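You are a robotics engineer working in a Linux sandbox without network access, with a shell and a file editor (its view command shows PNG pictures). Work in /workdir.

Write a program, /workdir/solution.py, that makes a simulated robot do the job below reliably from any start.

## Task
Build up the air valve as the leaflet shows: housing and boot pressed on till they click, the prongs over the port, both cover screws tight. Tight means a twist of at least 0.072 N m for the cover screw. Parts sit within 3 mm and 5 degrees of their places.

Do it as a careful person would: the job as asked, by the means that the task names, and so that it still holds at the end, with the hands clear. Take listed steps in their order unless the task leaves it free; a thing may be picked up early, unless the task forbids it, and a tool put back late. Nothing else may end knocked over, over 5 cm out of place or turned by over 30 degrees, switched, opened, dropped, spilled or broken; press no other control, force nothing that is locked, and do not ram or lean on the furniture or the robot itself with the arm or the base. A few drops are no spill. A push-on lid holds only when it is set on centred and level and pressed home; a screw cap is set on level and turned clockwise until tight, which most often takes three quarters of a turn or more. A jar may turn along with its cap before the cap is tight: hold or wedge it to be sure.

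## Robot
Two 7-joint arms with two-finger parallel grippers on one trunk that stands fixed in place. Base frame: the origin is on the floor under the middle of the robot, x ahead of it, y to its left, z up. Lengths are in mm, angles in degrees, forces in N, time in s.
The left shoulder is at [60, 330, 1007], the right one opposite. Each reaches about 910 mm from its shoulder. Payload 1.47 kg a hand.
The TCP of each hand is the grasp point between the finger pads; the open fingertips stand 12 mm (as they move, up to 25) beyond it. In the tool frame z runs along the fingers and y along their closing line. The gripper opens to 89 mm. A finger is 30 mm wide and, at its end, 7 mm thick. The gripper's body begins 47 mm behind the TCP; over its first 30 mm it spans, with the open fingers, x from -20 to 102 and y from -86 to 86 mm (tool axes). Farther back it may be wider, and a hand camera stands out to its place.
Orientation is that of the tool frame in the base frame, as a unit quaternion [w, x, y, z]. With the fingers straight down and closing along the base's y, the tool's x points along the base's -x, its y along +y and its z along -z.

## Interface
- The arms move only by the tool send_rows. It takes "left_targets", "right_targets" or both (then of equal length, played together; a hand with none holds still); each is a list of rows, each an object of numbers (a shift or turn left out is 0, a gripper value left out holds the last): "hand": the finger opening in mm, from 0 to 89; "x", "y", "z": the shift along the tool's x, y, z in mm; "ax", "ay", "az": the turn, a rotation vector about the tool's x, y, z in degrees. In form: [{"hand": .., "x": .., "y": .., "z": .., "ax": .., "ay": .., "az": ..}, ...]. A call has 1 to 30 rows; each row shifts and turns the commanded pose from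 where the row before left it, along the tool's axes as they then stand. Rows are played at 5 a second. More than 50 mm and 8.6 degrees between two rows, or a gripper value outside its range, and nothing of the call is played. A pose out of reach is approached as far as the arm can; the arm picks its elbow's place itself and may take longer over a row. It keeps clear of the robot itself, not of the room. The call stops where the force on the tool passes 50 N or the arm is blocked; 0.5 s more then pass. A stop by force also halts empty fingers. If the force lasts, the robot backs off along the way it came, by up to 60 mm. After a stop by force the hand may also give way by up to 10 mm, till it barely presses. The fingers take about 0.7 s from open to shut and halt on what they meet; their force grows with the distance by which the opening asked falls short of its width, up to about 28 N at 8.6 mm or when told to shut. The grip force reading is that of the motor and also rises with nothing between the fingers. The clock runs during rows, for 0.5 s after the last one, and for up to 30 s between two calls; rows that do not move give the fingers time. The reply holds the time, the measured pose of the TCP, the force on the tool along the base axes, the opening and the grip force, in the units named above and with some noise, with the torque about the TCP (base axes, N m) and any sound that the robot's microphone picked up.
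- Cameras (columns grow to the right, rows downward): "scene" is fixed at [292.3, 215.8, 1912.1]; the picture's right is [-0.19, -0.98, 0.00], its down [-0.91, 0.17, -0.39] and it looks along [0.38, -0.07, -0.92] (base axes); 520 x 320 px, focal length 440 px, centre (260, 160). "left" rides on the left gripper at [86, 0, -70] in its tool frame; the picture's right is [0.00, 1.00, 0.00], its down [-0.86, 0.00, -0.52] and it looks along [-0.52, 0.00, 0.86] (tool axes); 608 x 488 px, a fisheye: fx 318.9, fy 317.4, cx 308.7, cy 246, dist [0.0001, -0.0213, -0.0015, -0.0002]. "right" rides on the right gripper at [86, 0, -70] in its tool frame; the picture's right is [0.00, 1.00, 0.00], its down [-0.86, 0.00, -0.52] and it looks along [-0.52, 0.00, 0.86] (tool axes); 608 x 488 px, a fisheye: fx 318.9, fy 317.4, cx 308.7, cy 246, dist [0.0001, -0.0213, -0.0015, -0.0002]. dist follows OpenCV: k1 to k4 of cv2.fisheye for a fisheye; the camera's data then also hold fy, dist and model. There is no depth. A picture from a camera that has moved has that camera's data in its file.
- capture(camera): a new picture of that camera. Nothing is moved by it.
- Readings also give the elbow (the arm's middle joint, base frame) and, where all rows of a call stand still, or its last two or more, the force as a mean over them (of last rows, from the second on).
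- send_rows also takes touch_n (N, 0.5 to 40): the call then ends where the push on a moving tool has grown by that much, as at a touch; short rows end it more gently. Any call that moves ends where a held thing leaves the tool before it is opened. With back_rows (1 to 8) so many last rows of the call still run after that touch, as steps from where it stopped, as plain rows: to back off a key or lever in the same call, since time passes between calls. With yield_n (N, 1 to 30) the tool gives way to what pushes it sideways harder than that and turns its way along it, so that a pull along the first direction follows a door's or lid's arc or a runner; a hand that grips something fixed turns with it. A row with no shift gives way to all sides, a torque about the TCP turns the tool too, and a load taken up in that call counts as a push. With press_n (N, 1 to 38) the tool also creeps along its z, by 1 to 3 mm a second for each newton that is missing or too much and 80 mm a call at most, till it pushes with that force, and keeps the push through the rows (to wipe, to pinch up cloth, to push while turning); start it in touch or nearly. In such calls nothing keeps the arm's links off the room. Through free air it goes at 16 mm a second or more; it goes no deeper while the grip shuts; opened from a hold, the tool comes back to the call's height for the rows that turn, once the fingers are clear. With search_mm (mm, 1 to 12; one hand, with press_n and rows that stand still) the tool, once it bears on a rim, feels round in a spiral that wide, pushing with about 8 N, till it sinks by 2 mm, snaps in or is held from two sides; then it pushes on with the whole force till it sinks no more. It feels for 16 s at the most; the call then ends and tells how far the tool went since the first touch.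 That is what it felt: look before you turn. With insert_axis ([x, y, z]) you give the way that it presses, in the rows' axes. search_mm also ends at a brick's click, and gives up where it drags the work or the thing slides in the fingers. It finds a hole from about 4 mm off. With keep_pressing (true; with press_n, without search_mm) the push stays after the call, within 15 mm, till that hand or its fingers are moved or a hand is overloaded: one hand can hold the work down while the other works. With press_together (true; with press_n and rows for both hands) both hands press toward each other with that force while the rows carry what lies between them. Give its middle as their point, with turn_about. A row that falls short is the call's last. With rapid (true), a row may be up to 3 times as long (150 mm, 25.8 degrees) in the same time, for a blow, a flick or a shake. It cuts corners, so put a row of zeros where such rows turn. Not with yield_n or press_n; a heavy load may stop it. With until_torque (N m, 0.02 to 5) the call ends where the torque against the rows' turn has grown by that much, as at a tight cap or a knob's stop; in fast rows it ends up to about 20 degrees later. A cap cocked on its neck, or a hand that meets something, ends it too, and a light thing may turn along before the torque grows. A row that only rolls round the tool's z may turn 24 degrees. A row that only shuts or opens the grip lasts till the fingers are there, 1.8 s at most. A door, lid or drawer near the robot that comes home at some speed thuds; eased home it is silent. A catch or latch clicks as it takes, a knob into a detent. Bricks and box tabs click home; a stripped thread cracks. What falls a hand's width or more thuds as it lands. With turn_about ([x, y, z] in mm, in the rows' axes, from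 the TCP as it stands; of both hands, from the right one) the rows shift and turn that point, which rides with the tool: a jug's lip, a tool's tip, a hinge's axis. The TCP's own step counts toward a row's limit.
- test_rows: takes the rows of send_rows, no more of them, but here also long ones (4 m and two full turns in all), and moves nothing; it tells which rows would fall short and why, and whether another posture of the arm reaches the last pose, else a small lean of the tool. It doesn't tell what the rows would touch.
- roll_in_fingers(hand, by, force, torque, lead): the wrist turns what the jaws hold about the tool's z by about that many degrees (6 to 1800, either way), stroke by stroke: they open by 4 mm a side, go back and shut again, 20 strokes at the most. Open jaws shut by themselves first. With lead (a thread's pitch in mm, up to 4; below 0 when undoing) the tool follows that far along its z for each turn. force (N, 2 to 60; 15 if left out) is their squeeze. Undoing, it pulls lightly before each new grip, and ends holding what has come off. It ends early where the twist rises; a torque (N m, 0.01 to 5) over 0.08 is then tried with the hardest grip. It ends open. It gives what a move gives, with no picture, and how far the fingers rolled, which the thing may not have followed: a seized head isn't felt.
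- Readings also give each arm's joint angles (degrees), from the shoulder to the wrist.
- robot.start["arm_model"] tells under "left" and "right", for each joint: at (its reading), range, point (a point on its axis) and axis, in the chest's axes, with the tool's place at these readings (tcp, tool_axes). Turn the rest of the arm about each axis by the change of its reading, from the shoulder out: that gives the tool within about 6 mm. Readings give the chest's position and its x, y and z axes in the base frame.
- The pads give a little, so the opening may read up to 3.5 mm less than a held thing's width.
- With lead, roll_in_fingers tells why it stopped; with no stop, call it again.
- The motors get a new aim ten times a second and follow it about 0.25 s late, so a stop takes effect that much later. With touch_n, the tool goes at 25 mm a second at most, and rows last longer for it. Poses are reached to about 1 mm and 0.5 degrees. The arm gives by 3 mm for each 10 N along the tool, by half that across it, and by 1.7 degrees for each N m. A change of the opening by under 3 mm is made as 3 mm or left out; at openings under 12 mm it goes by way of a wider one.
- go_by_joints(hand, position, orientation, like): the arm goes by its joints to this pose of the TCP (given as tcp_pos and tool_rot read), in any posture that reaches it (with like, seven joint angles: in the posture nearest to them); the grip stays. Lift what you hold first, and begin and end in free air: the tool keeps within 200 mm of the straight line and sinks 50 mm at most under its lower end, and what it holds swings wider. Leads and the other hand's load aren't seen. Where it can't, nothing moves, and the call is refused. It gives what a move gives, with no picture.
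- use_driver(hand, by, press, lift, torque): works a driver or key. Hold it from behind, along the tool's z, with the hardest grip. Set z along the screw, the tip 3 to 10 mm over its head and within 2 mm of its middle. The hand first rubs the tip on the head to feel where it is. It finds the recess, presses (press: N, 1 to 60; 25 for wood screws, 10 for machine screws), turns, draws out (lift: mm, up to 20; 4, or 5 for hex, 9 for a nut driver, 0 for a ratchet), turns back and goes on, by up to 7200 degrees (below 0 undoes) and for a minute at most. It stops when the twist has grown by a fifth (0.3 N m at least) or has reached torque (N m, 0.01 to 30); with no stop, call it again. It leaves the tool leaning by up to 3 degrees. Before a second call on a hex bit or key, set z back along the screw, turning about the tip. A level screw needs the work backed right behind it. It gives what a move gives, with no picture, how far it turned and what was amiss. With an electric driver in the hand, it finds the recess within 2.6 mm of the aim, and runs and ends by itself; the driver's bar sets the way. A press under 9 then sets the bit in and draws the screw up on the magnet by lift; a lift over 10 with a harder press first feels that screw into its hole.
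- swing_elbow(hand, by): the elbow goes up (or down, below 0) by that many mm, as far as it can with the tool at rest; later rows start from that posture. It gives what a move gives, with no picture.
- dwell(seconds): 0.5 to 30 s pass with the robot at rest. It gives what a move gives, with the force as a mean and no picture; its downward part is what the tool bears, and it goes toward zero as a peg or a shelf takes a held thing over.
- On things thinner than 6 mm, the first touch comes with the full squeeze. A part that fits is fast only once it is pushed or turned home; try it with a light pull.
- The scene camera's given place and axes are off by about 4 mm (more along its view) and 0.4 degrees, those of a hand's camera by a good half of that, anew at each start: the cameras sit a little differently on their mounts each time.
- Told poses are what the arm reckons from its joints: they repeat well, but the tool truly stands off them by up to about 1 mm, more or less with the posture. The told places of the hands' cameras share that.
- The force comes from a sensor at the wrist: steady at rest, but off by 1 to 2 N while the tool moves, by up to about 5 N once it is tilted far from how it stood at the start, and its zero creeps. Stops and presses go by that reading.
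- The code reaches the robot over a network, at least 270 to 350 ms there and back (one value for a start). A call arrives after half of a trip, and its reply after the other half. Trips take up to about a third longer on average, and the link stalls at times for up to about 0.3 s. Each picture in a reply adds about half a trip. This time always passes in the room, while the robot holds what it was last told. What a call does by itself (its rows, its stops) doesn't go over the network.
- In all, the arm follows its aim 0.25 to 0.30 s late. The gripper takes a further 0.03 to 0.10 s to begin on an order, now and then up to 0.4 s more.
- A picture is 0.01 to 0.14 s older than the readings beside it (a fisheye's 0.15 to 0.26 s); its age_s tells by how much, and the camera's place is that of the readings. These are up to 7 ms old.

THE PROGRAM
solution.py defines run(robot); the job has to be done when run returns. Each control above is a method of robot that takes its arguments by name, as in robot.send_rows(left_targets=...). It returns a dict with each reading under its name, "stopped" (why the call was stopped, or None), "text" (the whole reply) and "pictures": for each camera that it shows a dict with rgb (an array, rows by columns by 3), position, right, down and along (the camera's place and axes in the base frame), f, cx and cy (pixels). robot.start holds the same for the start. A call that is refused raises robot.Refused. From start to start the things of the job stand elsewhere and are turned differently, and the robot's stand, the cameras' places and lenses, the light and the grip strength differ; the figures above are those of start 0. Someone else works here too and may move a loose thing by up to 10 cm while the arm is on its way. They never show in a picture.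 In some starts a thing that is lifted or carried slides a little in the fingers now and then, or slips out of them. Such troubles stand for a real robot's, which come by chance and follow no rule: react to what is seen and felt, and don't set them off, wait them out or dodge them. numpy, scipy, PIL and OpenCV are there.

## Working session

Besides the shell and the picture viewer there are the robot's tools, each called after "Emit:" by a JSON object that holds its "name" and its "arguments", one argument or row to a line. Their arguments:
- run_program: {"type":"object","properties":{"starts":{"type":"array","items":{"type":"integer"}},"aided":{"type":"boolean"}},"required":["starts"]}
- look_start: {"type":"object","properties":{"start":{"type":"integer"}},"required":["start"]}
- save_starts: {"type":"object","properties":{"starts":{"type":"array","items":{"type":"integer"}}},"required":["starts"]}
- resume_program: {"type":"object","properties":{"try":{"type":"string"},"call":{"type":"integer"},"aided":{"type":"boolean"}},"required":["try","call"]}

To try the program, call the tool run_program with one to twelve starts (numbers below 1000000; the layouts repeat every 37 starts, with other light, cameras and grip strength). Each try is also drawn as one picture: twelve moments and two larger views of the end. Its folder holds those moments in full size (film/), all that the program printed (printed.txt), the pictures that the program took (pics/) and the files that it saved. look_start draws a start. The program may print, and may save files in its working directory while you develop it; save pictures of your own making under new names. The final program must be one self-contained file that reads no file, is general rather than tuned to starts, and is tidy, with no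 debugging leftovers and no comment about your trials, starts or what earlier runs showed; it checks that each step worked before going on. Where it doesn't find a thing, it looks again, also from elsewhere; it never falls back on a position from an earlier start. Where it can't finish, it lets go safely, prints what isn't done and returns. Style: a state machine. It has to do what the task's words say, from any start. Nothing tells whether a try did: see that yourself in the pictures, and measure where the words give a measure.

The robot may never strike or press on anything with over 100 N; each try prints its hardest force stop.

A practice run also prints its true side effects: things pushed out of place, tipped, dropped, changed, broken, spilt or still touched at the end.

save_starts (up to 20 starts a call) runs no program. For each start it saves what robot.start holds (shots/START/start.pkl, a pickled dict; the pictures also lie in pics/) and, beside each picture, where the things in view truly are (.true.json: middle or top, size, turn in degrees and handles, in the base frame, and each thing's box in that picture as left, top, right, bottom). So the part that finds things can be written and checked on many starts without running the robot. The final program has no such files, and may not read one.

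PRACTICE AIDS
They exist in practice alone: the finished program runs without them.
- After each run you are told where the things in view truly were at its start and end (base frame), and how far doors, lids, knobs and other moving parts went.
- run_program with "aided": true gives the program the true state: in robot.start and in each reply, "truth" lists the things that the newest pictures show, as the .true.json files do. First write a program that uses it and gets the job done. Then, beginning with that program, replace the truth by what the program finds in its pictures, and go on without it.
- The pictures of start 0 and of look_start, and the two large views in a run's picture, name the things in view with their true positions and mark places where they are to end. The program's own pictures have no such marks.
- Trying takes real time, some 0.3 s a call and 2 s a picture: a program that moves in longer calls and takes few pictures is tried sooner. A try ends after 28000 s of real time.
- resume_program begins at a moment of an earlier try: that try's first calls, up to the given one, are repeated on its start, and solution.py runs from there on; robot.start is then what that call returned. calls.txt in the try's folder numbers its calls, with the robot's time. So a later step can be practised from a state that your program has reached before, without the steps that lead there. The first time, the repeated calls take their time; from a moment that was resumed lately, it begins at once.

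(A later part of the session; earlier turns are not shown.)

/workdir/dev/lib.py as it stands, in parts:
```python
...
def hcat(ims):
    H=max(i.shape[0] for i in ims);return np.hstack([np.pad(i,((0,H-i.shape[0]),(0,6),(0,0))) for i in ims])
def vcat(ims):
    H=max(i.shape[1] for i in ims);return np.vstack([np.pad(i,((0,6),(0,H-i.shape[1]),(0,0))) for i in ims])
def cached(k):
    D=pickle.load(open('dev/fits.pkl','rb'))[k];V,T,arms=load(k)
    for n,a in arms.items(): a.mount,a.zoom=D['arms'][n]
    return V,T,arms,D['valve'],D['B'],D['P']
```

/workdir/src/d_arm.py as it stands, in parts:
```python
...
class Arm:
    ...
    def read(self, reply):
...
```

```bash
cd /workdir; cat dev/expbase.py dev/lib.py dev/build.py dev/collect.py
```

```text
import pickle,base64
np.set_printoptions(precision=2,suppress=True,linewidth=200)
NAMES={'inlet spring':'INLET_SPRING','piston spring':'PISTON_SPRING','inlet poppet':'POPPET','fibre gasket':'GASKET','valve piston':'PISTON','rubber buffer':'BUFFER','thrust ring':'RING','plunger':'PLUNGER','dust boot':'BOOT','cover screw':'SCREW','piston housing':'HOUSING','top cover':'COVER'}
def log(*a):
    with open('log.txt','a') as f: print(*a,file=f)
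class Spy:
    def __init__(s,robot,n0=0):
        s.r=robot;s.start=robot.start;s.Refused=robot.Refused;s.n=n0;s.truth={};s.note(robot.start);s.shots=[];s.last=robot.start
    def note(s,d):
        seen={}
        for t in d.get('truth',[]): seen.setdefault(t['name'],{})[tuple(t['centre'])]=t
        for n in seen:
            if n=='cover screw' and len(seen[n])==1 and n in s.truth:
                t=list(seen[n].values())[0];old=sorted(s.truth[n],key=lambda o:np.linalg.norm(np.subtract(o['centre'],t['centre'])))
                s.truth[n]=[t]+[o for o in old if np.linalg.norm(np.subtract(o['centre'],t['centre']))>8][-1:]
            else: s.truth[n]=list(seen[n].values())
    def __getattr__(s,name):
        f=getattr(s.r,name)
        def g(**k):
            d=f(**k);s.n+=1;s.note(d)
            if 'time_s' in d: s.last=d
            extra=[l for l in d.get('text','').split('\n') if l and not any(l.startswith(p) for p in('left joints allow','right joints allow','left_','right_','time_s','chest','picture','truth'))]
            if name!='capture' and extra: log(f'      [{s.n}] {name}:',' | '.join(extra)[:400])
            return d
        return g
def hover(A,c,dist,lean,twist):
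    d=turn(np.cross(A.outward(c),UP)*lean)@-UP
    T=pose(c-d*dist,tool_rotation(d,bearing(A.outward(c))+twist))
    while A.slack(T)<3: T=turned(T,np.cross(A.outward(c),UP),c)
    return T
def go(A,T,z=985,gap=None):
    A.move(pose([*A.aim[:2,3],max(z,A.aim[2,3])],A.aim))
    A.move(pose([*T[:2,3],max(z,T[2,3])],T),T,gap=gap)
def across(axis_point,axis,out,tau,width,low,lead=None):
    out=unit(out-axis*(out@axis));t=np.radians(tau)
    z=-np.cos(t)*axis+np.sin(t)*out;x=np.cos(t)*out+np.sin(t)*axis
    R=np.column_stack([x,np.cross(z,x),z])
    if lead is None: lead=np.interp(abs(tau),[0,10,45,90],[-13,-6,0,6])
    sg=1 if tau>=0 else -1
    corner=axis_point+axis*(low+3)+out*lead*sg
    return pose(corner-R@[-13*sg,0,tip_length(width)-3],R)
class X:
    def __init__(s,robot,state=None):
        if state:
            st=pickle.loads(base64.b64decode(state));robot.start=dict(st['start'],**robot.start)
        s.r=r=Spy(robot,st['n'] if state else 0);s.L,s.R=Arm(r,'left'),Arm(r,'right');s.P={};s.valve=None
        if state:
            r.truth=dict(st['truth'],**r.truth);s.valve=st['valve'];s.P=st['P']
            for A,m in zip((s.L,s.R),st['arms']): A.mount,A.zoom,A.aim=m
    def mark(s,name):
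        r=s.r;s.L.play([s.L.aim])
        st=dict(n=r.n,truth=r.truth,valve=s.valve,P=s.P,arms=[(A.mount,A.zoom,A.aim) for A in(s.L,s.R)],start={k:r.start[k] for k in('arm_model','chest position')})
        open(f'state_{name}.txt','w').write(base64.b64encode(pickle.dumps(st)).decode());log('MARK',name,'call',r.n,'t',r.last['time_s']);s.save()
    def save(s): pickle.dump(dict(shots=s.r.shots,truth=s.r.truth),open('data.pkl','wb'))
    def look(s,A,name,**k):
        A.play([A.aim]);pic=s.r.capture(camera=A.name)['pictures'][A.name]
        s.r.shots.append(dict(name=name,pic=pic,tool=A.tool,gap=A.gap,hand=A.name,mount=A.mount,zoom=A.zoom,valve=s.valve,T=dict(s.r.truth),P=dict(s.P),**k));return View(pic,A)
    def aside(s,A): go(A,pose([380,400*A.side,1080],FINGERS_DOWN))
    def begin(s):
        L,R=s.L,s.R
        ok=[L.park(),R.park()]
        if not ok[0]: L.park()
        for A in(L,R):
            Rr=tool_rotation(turn([0,-18,0])@-UP,0);A.move(pose(np.array([600,180*A.side,1180])-Rr@[86,0,-70],Rr));s.look(A,'wide');s.aside(A)
        s.B=np.array(s.r.truth['valve board'][0]['centre']);c=s.B+[5,0,97.5];V=[]
        for A in(L,R):
            for d,l,t in[(70,0,-90),(70,0,0),(70,0,90),(80,25,0)]: A.move(hover(A,c,d,l,t));V.append(s.look(A,'body'))
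            s.aside(A)
        s.valve,q=calibrate(FLANGE,pose(c),V);s.valve=pose(s.valve[:3,3],turn(UP*turn_of(s.valve)[2]))
        log('valve',s.valve[:3,3]-s.B,q.mean(),[(A.mount[:3,3],turn_of(A.mount),A.zoom) for A in(L,R)])
    def find(s,name,i=0,A=None):
        t=s.r.truth[name][i];sh=globals()[NAMES[name]];c=np.array(t['centre'],float)
        A=A or(s.L if c[1]>s.valve[1,3] else s.R)
        near=abs(c[1]-s.valve[1,3])<150;V=[]
        for tw in(-40,40):
            T=hover(A,c,150 if near else 85,5,tw)
            go(A,T,985 if tw<0 else 0,89);V.append(s.look(A,name))
        t=min(s.r.truth[name],key=lambda o:np.linalg.norm(o['centre']-c));G=[]
        for h in([0] if t['tilt']==0 else range(0,360,30)):
            Rr=turn(heading(h)*t['tilt'])@turn(UP*(t['yaw']+90)*(not sh.round));G.append(pose(np.array(t['centre'])-Rr@sh.centre,Rr))
        p,q=max([fit(sh,g,V,doubt=(3,3,1,.1,.1,5) if t['tilt']==0 else(3,3,1,15,15,15),blurs=BLURS[2:]) for g in G],key=lambda r:r[1].mean())
        log('found',name,p[:3,3],'tilt',round(tilt_of(p),1),'q',q.mean().round(2),'truth',t['centre']);return A,sh,p
    def exact(s,A,T,tol=.3,tries=4):
        for i in range(tries):
            e=T[:3,3]-A.tool[:3,3]
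            if np.linalg.norm(e[:2])<tol: break
            A.play([raised(T,4),T])
        return T[:3,3]-A.tool[:3,3]
    def pick(s,A,sh,p,T,width,clear=5,gap=0,up=70):
        go(A,raised(T,35),min(985,A.aim[2,3]),min(89,width+2*clear))
        A.move(raised(T,12));hit=A.feel(T,3);e=s.exact(A,T) if not hit else None
        f0=A.force.copy();g=A.grip(gap);hold=inverse(A.tool)@p
        if sh.round:
            hold[1,3]-=apply(hold,sh.centre)[1]
        A.move(raised(A.aim,8),step=4);A.move(raised(A.aim,up))
        v=s.look(A,'held');p2,q=fit(sh,A.tool@hold,[v],doubt=(2,2,2,4,4,4),blurs=BLURS[2:]);h2=inverse(A.tool)@p2
        log('picked hit',hit,'err',e,'gap',g,A.gap,'df',A.force-f0,'in hand shift',apply(h2,sh.centre)-apply(hold,sh.centre),turn_of(h2@inverse(hold)),q.mean().round(2))
        return hold
    def target(s,A,hold,goal,spin=True,tw=0):
        if spin:
            T=goal@inverse(hold);a=bearing(A.outward(goal[:3,3]))+tw-twist_of(T)
            goal=turned(goal,UP*a,goal[:3,3])
        return goal@inverse(hold)
    def lower(s,A,hold,T,start,extra=3,force=2.5):
        go(A,raised(T,start));e=s.exact(A,raised(T,start));f0=A.force.copy()
        hit=A.feel(raised(T,-extra),force,2)
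        log('lowered hit',hit,'start err',e,'foot',(A.tool@hold)[:3,3]-s.valve[:3,3],'df',A.force-f0)
        return hit
    def release(s,A,gap,up=45):
        A.grip(gap);A.move(raised(A.aim,10),step=5);A.move(raised(A.aim,up))
    def inspect(s,A,name,z):
        c=s.valve[:3,3]+UP*z
        for tw,l in((-45,10),(45,10)): A.move(hover(A,c,75,l,tw),gap=89);s.look(A,'check '+name)
        log('  truth',name,[(np.array(t['centre'])-s.valve[:3,3],t['tilt'],t['yaw'],np.array(t['foot_top_z'])-s.valve[2,3]) for t in s.r.truth[name]])
    def simple(s,name,width,low,tau,seat,start,opening,gap=0,out=None,tw=0,extra=3,force=2.5,clear=5):
        A,sh,p=s.find(name);o=A.outward(p[:3,3]) if out is None else np.array(out,float)
        T=across(p[:3,3],p[:3,2],o,tau,width,low)
        hold=s.pick(A,sh,p,T,width,clear,gap)
        T=s.target(A,hold,raised(s.valve,seat),True,tw)
        s.lower(A,hold,T,start,extra,force);s.look(A,'lowered '+name);s.release(A,opening);s.inspect(A,name,seat+sh.height);s.aside(A);s.mark(name.split()[-1]+name[0])
    def housing(s,beta=180,rmid=33.7,width=13.7,depth=12,tau=0):
        A,sh,p=s.find('piston housing');rad=p[:3,:3]@heading(beta);o=np.cross(UP,rad)
        if o@A.outward(p[:3,3])<0: o=-o
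        T=across(p[:3,3]+rad*rmid,p[:3,2],o,tau,width,54.4-depth)
        hold=s.pick(A,sh,p,T,width,6,up=130)
        T=s.target(A,hold,raised(s.valve,-5),False)
        s.lower(A,hold,T,28,3,4);s.look(A,'lowered housing');s.release(A,26);s.inspect(A,'piston housing',50);s.mark('housing_set')
        return A
    def press(s,A,c,gap,out,force,tau=0):
        T=across(c,UP,out,tau,gap,0);go(A,raised(T,10),0,gap);hit=A.feel(raised(T,-6),3,2);z0=A.tool[2,3];log('press touch',hit,z0-T[2,3]);f0=A.force.copy()
        for f in force:
            A.play([A.aim]*8,press_n=f,insert_axis=(A.aim[:3,:3].T@-UP).tolist());log('  press',f,'dz',round(A.tool[2,3]-z0,2),A.force-f0)
        A.play([raised(A.aim,8),raised(A.aim,16)]);A.aim=A.tool;hit=A.feel(raised(T,-9),3,2);log('  retouch',A.tool[2,3]-T[2,3]);A.move(raised(A.aim,40))
    def refit(s,A,sh,guess,z,others=()):
        c=s.valve[:3,3]+UP*z;V=[]
        for tw,l in((-60,5),(60,5)):
            T=hover(A,c,80,l,tw);go(A,T,985 if tw<0 else 0,89);V.append(s.look(A,'refit'))
        p,q=fit(sh,guess,V,doubt=(2,2,2,2,2,4),others=others,blurs=BLURS[2:]);log('refit',p[:3,3]-s.valve[:3,3],turn_of(p),q.mean().round(2));return p
    def cover(s):
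        H=s.refit(s.R,HOUSING,raised(s.valve,-6),50,[(RING,raised(s.valve,53)),(PISTON,raised(s.valve,15))]);s.P['housing']=H
        A,sh,p=s.find('top cover');T=across(p[:3,3],p[:3,2],A.outward(s.valve[:3,3]),0,47.4,10.5)
        hold=s.pick(A,sh,p,T,47.4,6,up=130)
        T=s.target(A,hold,raised(pose(H[:3,3],turn(UP*turn_of(H)[2])),51.4),False)
        s.lower(A,hold,T,25,3,4);s.look(A,'lowered cover');s.release(A,56);s.inspect(A,'top cover',60)
        s.P['cover']=s.refit(A,COVER,raised(H,51.4),60);s.aside(A);s.mark('cover')
    def screw_pick(s,i,A=None,lean=0):
        A,sh,p=s.find('cover screw',i,A);head=apply(p,[0,0,16]);shank=unit(-p[:3,2]*[1,1,0]);x=-shank
        Rr=np.column_stack([x,np.cross(-UP,x),-UP])@turn([0,lean,0])
        floor=740 if head[2]<750 else 752
        T=pose(head*[1,1,0]+UP*(floor+3.7)-Rr@[-12,0,tip_length(9)-3],Rr);log('twist',twist_of(T),'slack',A.slack(T),'head',head)
        hold=s.pick(A,sh,p,T,9,5,up=50)
        v=s.look(A,'lowered screw held',at=A.tool[:3,3]+A.tool[:3,:3]@[-18,0,21],half=20)
        p2,q=fit(sh,A.tool@hold,[v],doubt=(1,.3,.5,6,6,6),blurs=BLURS[2:]);log('hold tip',hold[:3,3],hold[:3,2],'->',(inverse(A.tool)@p2)[:3,3],(inverse(A.tool)@p2)[:3,2],q.mean())
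        s.P['hold']=hold;s.P['hold2']=inverse(A.tool)@p2;return A
    def spy(s,A,c,name,half=25,dist=110):
        d=unit(np.array([.35,-.75*A.side,-.45]));T=pose(c,tool_rotation(d,-50*A.side));
        T=pose(c-T[:3,:3]@[20,0,dist-40],T)
        if np.linalg.norm(A.aim[:3,3]-T[:3,3])>3: go(A,T,985,89)
        return s.look(A,name,at=c,half=half)
    def screw_insert(s,A,side,b):
        hold=s.P['hold'];hole=apply(s.P['cover'],[2.3,46.5*side,8.4]);s.P['hole']=hole
        G=pose(hole);T=G@inverse(hold);G=turned(G,UP*(b-bearing(T[:3,2])),hole);T=G@inverse(hold)
        go(A,raised(T,30),1000);A.move(raised(T,4));e=s.exact(A,raised(T,4));log('over hole',e,A.reply[A.name+'_joint angles'])
        s.look(A,'lowered over hole',at=hole,half=20)
        O=s.R if A is s.L else s.L
        s.spy(O,hole+UP*8,'lowered spy')
        hit=A.feel(raised(T,-11),2,1.5);log('in hole',hit,(A.tool@hold)[:3,3]-hole,A.force)
        s.look(A,'lowered in hole',at=hole,half=20);s.spy(O,hole+UP*8,'lowered spy')
        s.mark('screw_in')
        A.grip(16);A.move(raised(A.aim,15),step=4);s.spy(O,hole+UP*8,'lowered spy');A.move(raised(A.aim,60))
        s.P['screw']=s.refit(A,SCREW,pose(hole-UP*8),60,[(COVER,s.P['cover']),(HOUSING,s.P['housing'])]);log([(np.array(t['centre'])-hole,t['tilt']) for t in s.r.truth['cover screw']])
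        s.mark('screw_set')
    def screws(s,ref): log('   screws',[(np.array(t['centre'])-ref,t['tilt'],t['yaw']) for t in s.r.truth['cover screw']],[(np.array(t['centre'])-s.valve[:3,3],t['yaw']) for t in s.r.truth['top cover']])
    def peek(s,A,c,name,half=14):
        V=[]
        for tw in(-70,20):
            A.move(hover(A,c,45,3,tw),gap=50);V.append(s.look(A,name,at=c,half=half))
        s.screws(s.P['hole']);return V
    def roll(s,A,**k):
        d=s.r.roll_in_fingers(hand=A.name,**k);A.read(d);A.aim=A.tool;log('rolled',k,A.tool[:3,3]-s.P['hole'],twist_of(A.tool),A.force,A.torque,A.gap,d['time_s'],[k for k in d if not k.startswith(('left','right'))])
    def over_hole(s,A,side,b):
        hold=s.P['hold'];hole=apply(s.P['housing'],[2.3,46.5*side,55.4]);s.P['hole']=hole
        G=pose(hole);T=G@inverse(hold);G=turned(G,UP*(b-bearing(T[:3,2])),hole);T=G@inverse(hold)
        go(A,raised(T,30),1000);A.move(raised(T,8));e=s.exact(A,raised(T,8));log('over hole',e,A.reply[A.name+'_joint angles']);return T
import sys,pickle,time,glob,os
sys.path.insert(0,'/workdir/dev')
os.chdir('/workdir')
for _f in sorted(glob.glob('src/*.py')): exec(compile(open(_f).read(),_f,'exec'))
import vt
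from vt import tile
np.set_printoptions(precision=2,suppress=True,linewidth=170)
class FakeArm:
    def __init__(s,name): s.name=name;s.mount=np.eye(4);s.zoom=1.0
def mkview(s,arms):
    a=arms[s['hand']];a.tool=s['tool'];a.gap=s['gap'];v=View(s['pic'],a);v.name=s.get('name');v.truth=s.get('truth');return v
def load(k,run='011'):
    d=pickle.load(open(f'runs/{run}_start{k}/data.pkl','rb'))
    arms={n:FakeArm(n) for n in('left','right')}
    return [mkview(s,arms) for s in d['shots']],d['truth'],arms
def vcrop(v,c,half,n=300,gamma=.65,draw=(),others=()):
    cam=v.camera;c=np.array(c,float);a=unit(c-cam[:3,3]);r=unit(cam[:3,0]-a*(a@cam[:3,0]));d=np.cross(a,r)
    g=(np.arange(n)-n/2+.5)*2*half/n
    uv=v.project(c+g[None,:,None]*r+g[:,None,None]*d)
    im=cv2.remap(v.rgb,uv,None,cv2.INTER_CUBIC)[...,::-1];im=(255*(im/255.)**gamma).astype(np.uint8).copy()
    for sh,pl in draw:
        e=Edges(v,sh,pl,[o for o in list(others)+list(draw) if o[0] is not sh or o[1] is not pl],3);W=apply(pl,e.points)-cam[:3,3]
        if not len(W): continue
        q=e.match(pl,1.0)[2]
        W=W*(np.linalg.norm(c-cam[:3,3])/(W@a))[:,None]
        for w,s in zip(W,q):
            cv2.circle(im,(int((w@r/half/2*n+n/2-.5)*8),int((w@d/half/2*n+n/2-.5)*8)),7,(0,255,0) if s>.4 else (0,0,255),-1,cv2.LINE_AA,3)
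    return im
def ortho(v,place,z,half,n,c=(0,0)):
    g=(np.arange(n)-n/2+.5)*2*half/n
    P=np.stack([c[0]-g[:,None]+0*g[None],c[1]-g[None]+0*g[:,None],z+0*g[None]*g[:,None]],-1)
    uv=v.project(apply(place,P));return cv2.remap(v.rgb,uv,None,cv2.INTER_CUBIC)[...,::-1].astype(np.float32),v.shows(uv)
def gridded(im,half,step=10,gamma=.65,c=(0,0)):
    im=(255*(np.clip(im,0,255)/255.)**gamma).astype(np.uint8).copy();n=len(im)
    G=np.arange(-(half//step)*step,half+1,step)
    for a in G:
        for b in G: cv2.circle(im,(int((n/2-.5-b*n/2/half)*8),int((n/2-.5-a*n/2/half)*8)),8+8*int(a==0 or b==0),(0,255,0),-1,cv2.LINE_AA,3)
    return im
NAMES={'inlet spring':'INLET_SPRING','piston spring':'PISTON_SPRING','inlet poppet':'POPPET','fibre gasket':'GASKET','valve piston':'PISTON','rubber buffer':'BUFFER','thrust ring':'RING','plunger':'PLUNGER','dust boot':'BOOT','cover screw':'SCREW','piston housing':'HOUSING','top cover':'COVER'}
STARTS=(1,4,5,16,20,32)

def calibrated(k,run='011'):
    V,T,arms=load(k,run)
    B=np.array([t for t in T if t['name']=='valve board'][0]['centre'])
    pl,q=calibrate(FLANGE,pose(B+[5,0,97.5]),[v for v in V if v.name=='body'])
    return V,T,arms,pl,B
def pairs(V):
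    L=[v for v in V if v.truth];return [(L[i].truth,L[i:i+2]) for i in range(0,len(L),2)]
def truth_guesses(t):
    sh=globals()[NAMES[t['name']]];out=[]
    for h in ([0] if t['tilt']==0 else range(0,360,30)):
        R=turn(heading(h)*t['tilt'])@turn(UP*(t['yaw']+90)*(not sh.round))
        out.append(pose(np.array(t['centre'])-R@sh.centre,R))
    return sh,out
def truth_fit(t,vs):
    sh,G=truth_guesses(t)
    R=[fit(sh,g,vs,doubt=(3,3,3,1,1,5) if t['tilt']==0 else (3,3,3,15,15,15),blurs=BLURS[2:]) for g in G]
    p,q=max(R,key=lambda r:r[1].mean());return sh,p,q
def rzmap(items,rmax,z0,z1,res=.25,occl=True):
    rs=np.arange(res*4,rmax,res);zs=np.arange(z1,z0,-res);acc=np.zeros((len(zs),len(rs)));cnt=acc.copy()
    for v,sh,p in items:
        for th in np.arange(0,360,9):
            o=heading(th);P=rs[None,:,None]*o+zs[:,None,None]*UP
            W=apply(p,P);uv=v.project(W);t=unit(v.project(W+.3*(p[:3,:3]@np.cross(UP,o)))-uv);n=t[...,::-1]*[1,-1]
            dx,dy=[v.sample(s,uv,cv2.INTER_CUBIC) for s in v.slopes]
            g=np.linalg.norm(dx*n[...,:1]+dy*n[...,1:],axis=-1)/(v.sample(v.image,uv).mean(-1)+20)
            ok=v.shows(uv);acc+=np.sqrt(g)*ok;cnt+=ok
    return acc/np.maximum(cnt,1),rs,zs
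def rzimg(m,rs,zs,sh,S=3):
    m=m-cv2.GaussianBlur(m,(0,0),8)*.7
    im=np.clip((m-np.percentile(m,5))/(m.max()-np.percentile(m,5)),0,1);im=cv2.applyColorMap((im*255).astype(np.uint8),cv2.COLORMAP_INFERNO)
    im=cv2.resize(im,None,fx=S,fy=S,interpolation=cv2.INTER_CUBIC);res=rs[1]-rs[0]
    f=lambda r,z:(int(((r-rs[0])/res+.5)*S),int(((zs[0]-z)/res+.5)*S))
    if len(sh.profile): cv2.polylines(im,[np.array([f(*q) for q in sh.profile])],True,(0,255,0),1)
    for r in range(0,int(rs[-1]),5): cv2.putText(im,str(r),(f(r,0)[0],12),0,.4,(255,255,255));cv2.line(im,(f(r,0)[0],0),(f(r,0)[0],20),(255,255,255))
    for z in range(int(zs[-1])//5*5,int(zs[0]),5): cv2.putText(im,str(z),(0,f(0,z)[1]),0,.4,(255,255,255));cv2.line(im,(0,f(0,z)[1]),(20,f(0,z)[1]),(255,255,255))
    return im
def hcat(ims):
    H=max(i.shape[0] for i in ims);return np.hstack([np.pad(i,((0,H-i.shape[0]),(0,6),(0,0))) for i in ims])
def vcat(ims):
    H=max(i.shape[1] for i in ims);return np.vstack([np.pad(i,((0,6),(0,H-i.shape[1]),(0,0))) for i in ims])
def cached(k):
    D=pickle.load(open('dev/fits.pkl','rb'))[k];V,T,arms=load(k)
    for n,a in arms.items(): a.mount,a.zoom=D['arms'][n]
    return V,T,arms,D['valve'],D['B'],D['P']
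import sys,glob,os
os.chdir('/workdir')
def source(extra=(),upto=None):
    files=[f for f in sorted(glob.glob('src/*.py')) if upto is None or os.path.basename(f)<upto]
    return '\n'.join(open(f).read().strip('\n')+'\n\n' for f in files+list(extra)).rstrip('\n')+'\n'
if __name__=='__main__':
    open('solution.py','w').write(source(sys.argv[1:]))
    import py_compile; py_compile.compile('solution.py',cfile='/tmp/x.pyc',doraise=True)
import pickle
class View:
    def __init__(s,pic,arm): s.d=dict(pic=pic,tool=arm.tool,gap=arm.gap,hand=arm.name,q=arm.reply[arm.name+'_joint angles'])
def log(*a):
    with open('log.txt','a') as f: print(*a,file=f)
def run(robot):
    L,R=Arm(robot,'left'),Arm(robot,'right');SH=[];T={}
    def note(d):
        for t in d.get('truth',[]): T[(t['name'],tuple(t['centre']))]=t
    def shot(A,name,**k):
        A.play([A.aim]);d=robot.capture(camera=A.name);note(d)
        SH.append(dict(View(d['pictures'][A.name],A).d,name=name,**k))
        log(name,A.name,np.round(A.tool[:3,3]),SH[-1]['q'],A.reply['time_s'])
    def save(): pickle.dump(dict(shots=SH,truth=list(T.values())),open('data.pkl','wb'))
    note(robot.start)
    ok=[L.park(),R.park()]
    if not ok[0]: ok[0]=L.park()
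    log('park',ok)
    def down_at(A,cam,lean=18,twist=0):
        Rr=tool_rotation(turn([0,-lean,0])@-UP,twist)
        return pose(np.array(cam)-Rr@[86,0,-70],Rr)
    for A in (L,R):
        A.move(down_at(A,[600,180*A.side,1180]));shot(A,'wide');A.move(pose([380,400*A.side,1080],FINGERS_DOWN))
    B=np.array([t for t in T.values() if t['name'] in('valve board','mounted air valve')][-1]['centre']);B[2]=740
    def hover(A,c,dist,lean,twist):
        d=turn(np.cross(A.outward(c),UP)*lean)@-UP
        Rr=tool_rotation(d,bearing(A.outward(c))+twist)
        Tt=pose(c-d*dist,Rr)
        while A.slack(Tt)<3: Tt=turned(Tt,np.cross(A.outward(c),UP),c)
        return Tt
    def go(A,Tt,z=960):
        A.move(pose([*A.aim[:2,3],max(z,A.aim[2,3])],A.aim),pose([*Tt[:2,3],max(z,Tt[2,3])],Tt),Tt)
    for A in (L,R):
        s=A.side
        for dx,dy in [(-90,60),(-90,300),(90,300),(90,80)]:
            go(A,A.leaned(down_at(A,B+[dx,dy*s,300]),3));shot(A,'survey')
        c=B+[2,0,112]
        for dist,lean,tw in [(85,10,-80),(85,10,0),(85,10,80),(90,40,0)]:
            A.move(hover(A,c,dist,lean,tw));shot(A,'body')
        things=[t for t in T.values() if (t['centre'][1]-B[1])*s>0 and t['name'] not in('valve board','mounted air valve','valve leaflet','blue shorts','cross screwdriver')]
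        for t in sorted(things,key=lambda t:t['centre'][1]*s):
            c=np.array(t['centre']);near=abs(c[1]-B[1])<150
            for tw in (-45,45):
                Tt=hover(A,c,150 if near else 105,20 if c[0]>B[0]+60 else 5,tw)
                go(A,Tt,930 if tw<0 else 0);shot(A,t['name'],truth=t)
        go(A,pose([380,400*A.side,1080],FINGERS_DOWN));save()
```

View /workdir/start0/pics/000_scene.png

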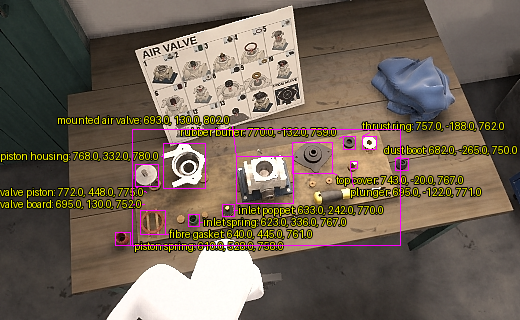

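```bash
cd /workdir; cat > /tmp/a.py <<'E'
exec(open('/workdir/dev/lib.py').read())
V,T,arms,valve,B,P=cached(16)
print([v.name for v in V]); print(B)
for t in T: print(t)
ims=[v.rgb[...,::-1] for v in V if v.name in('wide','survey')]
cv2.imwrite('v/a.png',vcat([hcat(ims[i:i+3]) for i in (0,3,6)]))
E
python3 /tmp/a.py; cat dev/e1.py dev/mk.sh dev/lg.sh; cat stats.py
```

```text
['wide', 'wide', 'survey', 'survey', 'survey', 'survey', 'body', 'body', 'body', 'body', 'piston spring', 'piston spring', 'piston housing', 'piston housing', 'fibre gasket', 'fibre gasket', 'valve piston', 'valve piston', 'inlet spring', 'inlet spring', 'survey', 'survey', 'survey', 'survey', 'body', 'body', 'body', 'body', 'cover screw', 'cover screw', 'inlet poppet', 'inlet poppet', 'cover screw', 'cover screw', 'top cover', 'top cover', 'plunger', 'plunger', 'thrust ring', 'thrust ring', 'rubber buffer', 'rubber buffer', 'dust boot', 'dust boot']
[645. -70. 752.]
{'name': 'inlet spring', 'centre': [583.0, 312.0, 755.0], 'size': [25.0, 25.0, 30.0], 'yaw': 168.0, 'tilt': 0, 'foot_top_z': [740.0, 770.0]}
{'name': 'inlet poppet', 'centre': [548.0, -118.0, 770.0], 'size': [33.0, 33.0, 37.0], 'yaw': 118.0, 'tilt': 0, 'foot_top_z': [752.0, 789.0]}
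{'name': 'fibre gasket', 'centre': [590.0, 245.0, 761.0], 'size': [64.0, 64.0, 2.0], 'yaw': -90.0, 'tilt': 0, 'foot_top_z': [760.0, 762.0]}
{'name': 'piston spring', 'centre': [499.0, 29.0, 754.0], 'size': [30.0, 30.0, 35.0], 'yaw': 89.0, 'tilt': 90, 'foot_top_z': [733.0, 776.0]}
{'name': 'valve piston', 'centre': [781.0, 258.0, 763.0], 'size': [61.0, 61.0, 46.0], 'yaw': -169.0, 'tilt': 0, 'foot_top_z': [740.0, 786.0]}
{'name': 'rubber buffer', 'centre': [633.0, -401.0, 759.0], 'size': [34.0, 34.0, 14.0], 'yaw': 108.0, 'tilt': 0, 'foot_top_z': [752.0, 766.0]}
{'name': 'thrust ring', 'centre': [707.0, -388.0, 762.0], 'size': [38.0, 38.0, 5.0], 'yaw': -90.0, 'tilt': 0, 'foot_top_z': [760.0, 765.0]}
{'name': 'top cover', 'centre': [729.0, -262.0, 767.0], 'size': [114.0, 89.0, 31.0], 'yaw': 167.0, 'tilt': 0, 'foot_top_z': [752.0, 783.0]}
{'name': 'plunger', 'centre': [645.0, -322.0, 771.0], 'size': [12.0, 12.0, 38.0], 'yaw': -90.0, 'tilt': 0, 'foot_top_z': [752.0, 790.0]}
{'name': 'piston housing', 'centre': [741.0, 126.0, 780.0], 'size': [128.0, 104.0, 56.0], 'yaw': 97.0, 'tilt': 0, 'foot_top_z': [752.0, 808.0]}
{'name': 'cover screw', 'centre': [519.0, -174.0, 743.0], 'size': [9.0, 9.0, 18.0], 'yaw': -155.0, 'tilt': 80, 'foot_top_z': [736.0, 751.0]}
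{'name': 'cover screw', 'centre': [505.0, -108.0, 743.0], 'size': [9.0, 9.0, 18.0], 'yaw': 63.0, 'tilt': 80, 'foot_top_z': [736.0, 751.0]}
{'name': 'dust boot', 'centre': [562.0, -442.0, 757.0], 'size': [33.0, 33.0, 21.0], 'yaw': -60.0, 'tilt': 30, 'foot_top_z': [737.0, 777.0]}
{'name': 'mounted air valve', 'centre': [643.0, -70.0, 802.0], 'size': [140.0, 114.0, 100.0], 'yaw': -90.0, 'tilt': 0, 'foot_top_z': [752.0, 852.0]}
{'name': 'valve board', 'centre': [645.0, -70.0, 752.0], 'size': [720.0, 210.0, 24.0], 'yaw': -90.0, 'tilt': 0, 'foot_top_z': [740.0, 764.0]}
{'name': 'cross screwdriver', 'centre': [570.0, -295.0, 767.0], 'size': [204.0, 34.0, 31.0], 'yaw': -90.0, 'tilt': 0, 'foot_top_z': [752.0, 783.0], 'handles': [[570.0, -238.0, 767.0]]}
{'name': 'valve leaflet', 'centre': [946.0, -51.0, 873.0], 'size': [420.0, 193.0, 265.0], 'yaw': -86.0, 'tilt': 0, 'foot_top_z': [740.0, 1005.0]}
{'name': 'blue shorts', 'centre': [846.0, -574.0, 773.0], 'corners': [[725.0, -539.0, 741.0], [872.0, -695.0, 741.0], [980.0, -589.0, 747.0], [908.0, -456.0, 750.0]], 'top_z': 863.0, 'own_corners': [[837.0, -626.0, 741.0], [955.0, -621.0, 741.0], [969.0, -512.0, 743.0], [819.0, -486.0, 743.0]], 'lies_open': 0.18, 'neck': [924.0, -557.0, 741.0]}
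def run(robot):
    x=X(robot,STATE);A=x.L;R=x.R
    try:
        hole=x.P['hole']
        A.play([raised(A.aim,30)]);A.play([raised(A.aim,60)]);log(A.park())
        C=x.refit(R,COVER,x.P['cover'],70);x.P['cover']=C
        A,sh,p=x.find('plunger');T=across(p[:3,3],p[:3,2],A.outward(p[:3,3]),0,12,24)
        hold=x.pick(A,sh,p,T,12,5)
        T=x.target(A,hold,pose(apply(C,[0,0,14.5])),True)
        x.lower(A,hold,T,22,3,2.5);x.look(A,'lowered plunger');x.mark('plunger_low')
        if (A.tool@hold)[2,3]>C[2,3]+22:
            A.play([A.aim]*3,press_n=8,search_mm=3);log('searched',(A.tool@hold)[:3,3]-C[:3,3]);A.play([raised(A.aim,2)])
        x.release(A,22);x.inspect(A,'plunger',85);x.mark('plunger')
        A,sh,p=x.find('dust boot');T=across(p[:3,3],p[:3,2],A.outward(p[:3,3]),0,32.6,2.5)
        hold=x.pick(A,sh,p,T,32.6,5,gap=28)
        T=x.target(A,hold,pose(apply(C,[0,0,21.7])),True)
        x.lower(A,hold,T,36,3,3);x.look(A,'lowered boot');x.mark('boot_low')
        for f in(6,10,14,18):
            A.play([A.aim]*8,press_n=f);log('press',f,(A.tool@hold)[:3,3]-C[:3,3],A.force)
            if 'snap' in A.reply['text']: break
        A.play([raised(A.aim,3)]);x.release(A,44);x.inspect(A,'dust boot',80);x.mark('boot')
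    finally: x.save()
#!/bin/bash
# mk.sh statefile|- files...
cd /workdir
if [ "$1" = "-" ]; then echo "STATE=None" > /tmp/state.py; else echo "STATE='$(cat $1)'" > /tmp/state.py; fi
shift
python3 dev/build.py /tmp/state.py "$@"
#!/bin/bash
# usage: lg.sh runs/NNN_startS
sed -E 's/ \| (left|right) joints allow[^]]*\]//; s/: (left|right) joints allow[^]]*\]( \|)?/:/; s/the force on the tool changed by as much as was asked; the commanded pose.*got/touch/' $1/log.txt | grep -vE '^ +\[[0-9]+\] send_rows:$' | cut -c1-${2:-330}
import json,glob,pickle
import numpy as np
short={'inlet poppet':'pop','inlet spring':'isp','piston spring':'psp','valve piston':'pis','rubber buffer':'buf','top cover':'cov','piston housing':'hou','dust boot':'boot','cover screw':'scr'}
for s in range(40):
    d={}
    for c in ['scene','left','right']:
        for t in json.load(open(f'shots/{s}/pics/000_{c}.true.json'))['things']:
            d[(t['name'],tuple(t['centre']))]=t
    g=[t for t in d.values() if t['name']=='fibre gasket'][0]
    b=np.array(g['centre'][:2])+[55,-315]
    o=f'{s} B{b.astype(int).tolist()} '
    for n in short:
        for t in d.values():
            if t['name']==n:
                r=np.array(t['centre'][:2])-b
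                if t['tilt']>0 or n in('top cover','piston housing') and abs(t['yaw']+90)>2: o+=f"{short[n]}({r[0]:.0f},{r[1]:.0f},z{t['centre'][2]:.0f},y{t['yaw']:.0f},t{t['tilt']}) "
    for n,ref in [('plunger',(0,-252)),('thrust ring',(62,-318)),('cross screwdriver',(-75,-225))]:
        for t in d.values():
            if t['name']==n and (np.abs(np.array(t['centre'][:2])-b-ref).max()>1.5 or t['tilt']>0): o+=f' !!{n}'
    print(o)
```

View /workdir/v/a.png

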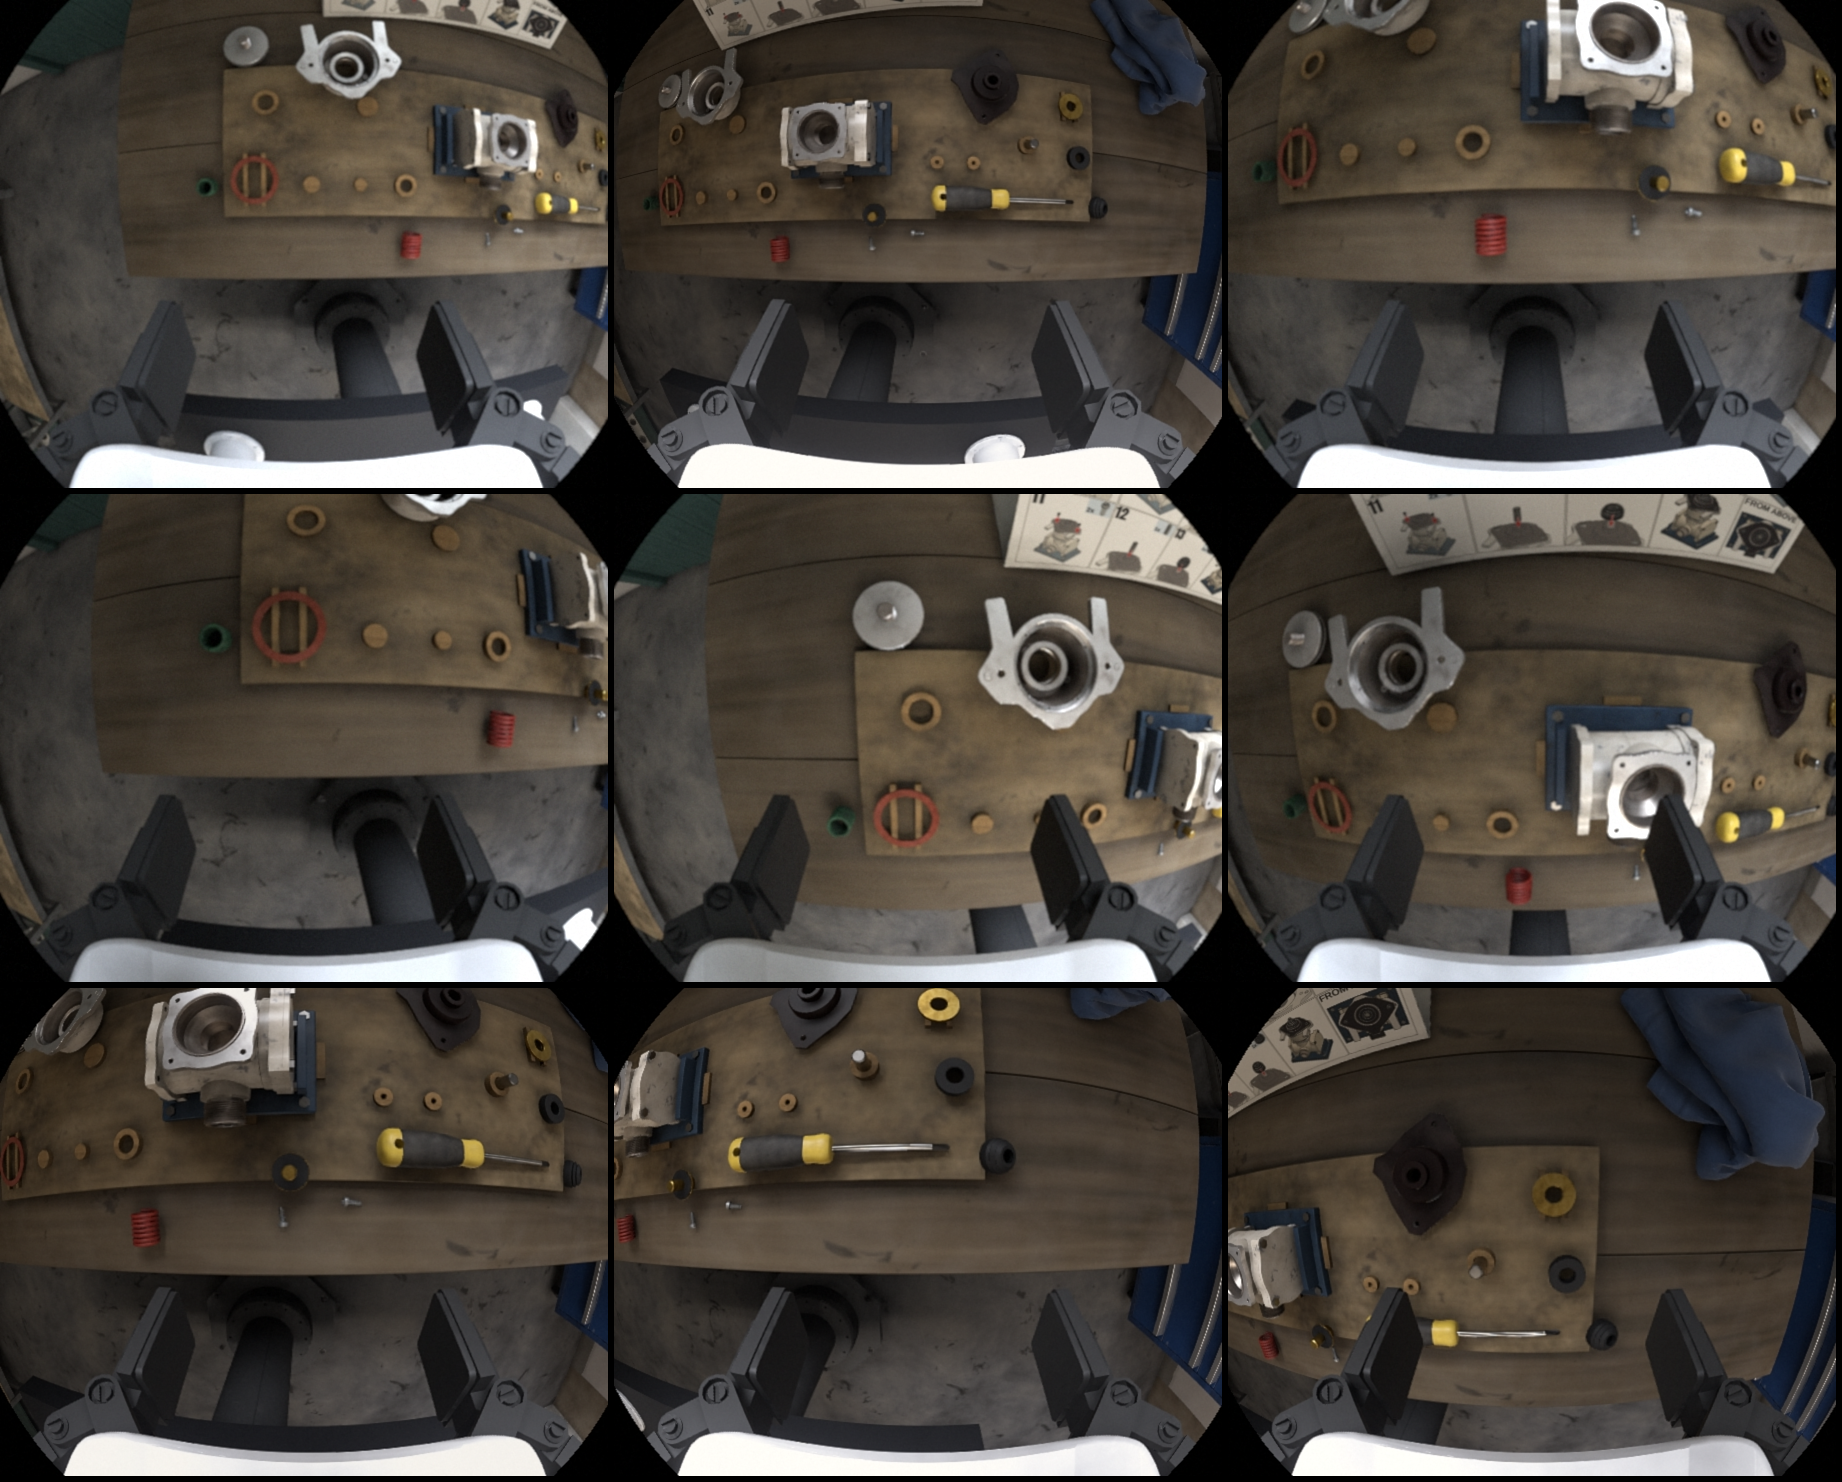

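```bash
cd /workdir; python3 stats.py
```

```text
0 B[695, 130] hou(73,202,z780,y-169,t0) scr(-110,-68,z743,y-174,t80) 
1 B[645, 80] isp(131,271,z752,y92,t90) hou(123,158,z775,y-88,t23) scr(-77,-87,z755,y171,t80) 
2 B[695, 130] cov(66,-163,z767,y93,t0) scr(-135,146,z743,y-89,t80) 
3 B[645, 80] 
4 B[645, -20] pis(82,379,z765,y-125,t27) cov(98,-157,z767,y-78,t0) scr(-110,5,z749,y155,t21) 
5 B[595, 130] cov(-141,-19,z760,y-101,t12) boot(-4,-371,z757,y127,t31) 
6 B[545, -70] hou(82,165,z780,y-142,t0) boot(41,-373,z757,y97,t28) scr(-138,-175,z743,y-112,t80) 
7 B[595, 30] psp(-132,174,z754,y-87,t90) scr(-130,-95,z743,y130,t80) 
8 B[545, -20] scr(-141,-211,z743,y-140,t80) 
9 B[645, -70] boot(-40,-376,z756,y-49,t25) scr(-78,-53,z755,y-87,t80) 
10 B[595, 30] hou(71,185,z780,y-36,t0) 
11 B[595, -70] scr(-119,-96,z743,y137,t80) 
12 B[595, 30] 
13 B[595, -20] 
14 B[695, 80] 
15 B[695, 130] isp(-129,100,z752,y90,t90) 
16 B[645, -70] psp(-146,99,z754,y89,t90) cov(84,-192,z767,y167,t0) hou(96,196,z780,y97,t0) boot(-83,-372,z757,y-60,t30) scr(-126,-104,z743,y-155,t80) scr(-140,-38,z743,y63,t80) 
17 B[595, -20] 
18 B[645, 30] 
19 B[545, -70] isp(-137,223,z752,y90,t90) hou(7,167,z780,y-120,t0) boot(-67,-370,z758,y136,t35) 
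20 B[545, 30] psp(-134,185,z754,y-89,t90) boot(11,-408,z750,y80,t180) scr(137,-277,z743,y-2,t80) 
21 B[645, -20] isp(-138,351,z752,y-87,t90) hou(-94,188,z781,y-146,t3) scr(-130,-144,z743,y-178,t80) 
22 B[645, 30] pis(39,381,z764,y32,t32) scr(86,-11,z755,y59,t80) 
23 B[695, 80] isp(-132,197,z752,y87,t90) scr(-39,-99,z755,y151,t80) 
24 B[595, 130] hou(79,164,z780,y-128,t0) scr(-147,-132,z744,y-158,t79) 
25 B[695, -20] psp(33,402,z754,y-175,t90) hou(64,195,z780,y8,t0) boot(-23,-374,z756,y169,t27) 
26 B[595, -70] psp(-142,227,z754,y-87,t90) cov(43,-153,z767,y-16,t0) scr(-142,-36,z743,y-106,t80) scr(-134,5,z743,y-142,t80) 
27 B[695, -20] 
28 B[695, 80] scr(-116,-125,z743,y-68,t80) 
29 B[645, 30] boot(-27,-371,z757,y178,t33) scr(-124,-38,z743,y94,t80) 
30 B[645, -20] isp(131,379,z752,y-54,t90) 
31 B[595, -20] cov(117,18,z765,y-90,t14) hou(93,166,z780,y69,t0) scr(-152,-15,z743,y-148,t80) scr(-141,-94,z743,y-163,t80) 
32 B[695, -20] scr(-117,-67,z749,y180,t180) 
33 B[545, 30] 
34 B[645, -70] boot(23,-375,z756,y-70,t26) 
35 B[595, 30] 
36 B[645, 130] cov(71,-158,z767,y176,t0) scr(-35,-94,z756,y103,t79) 
37 B[695, 130] hou(73,202,z780,y-169,t0) scr(-110,-68,z743,y-174,t80) 
38 B[645, 80] isp(131,271,z752,y92,t90) hou(123,158,z775,y-88,t23) 
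39 B[695, 130] cov(66,-163,z767,y93,t0) 
```

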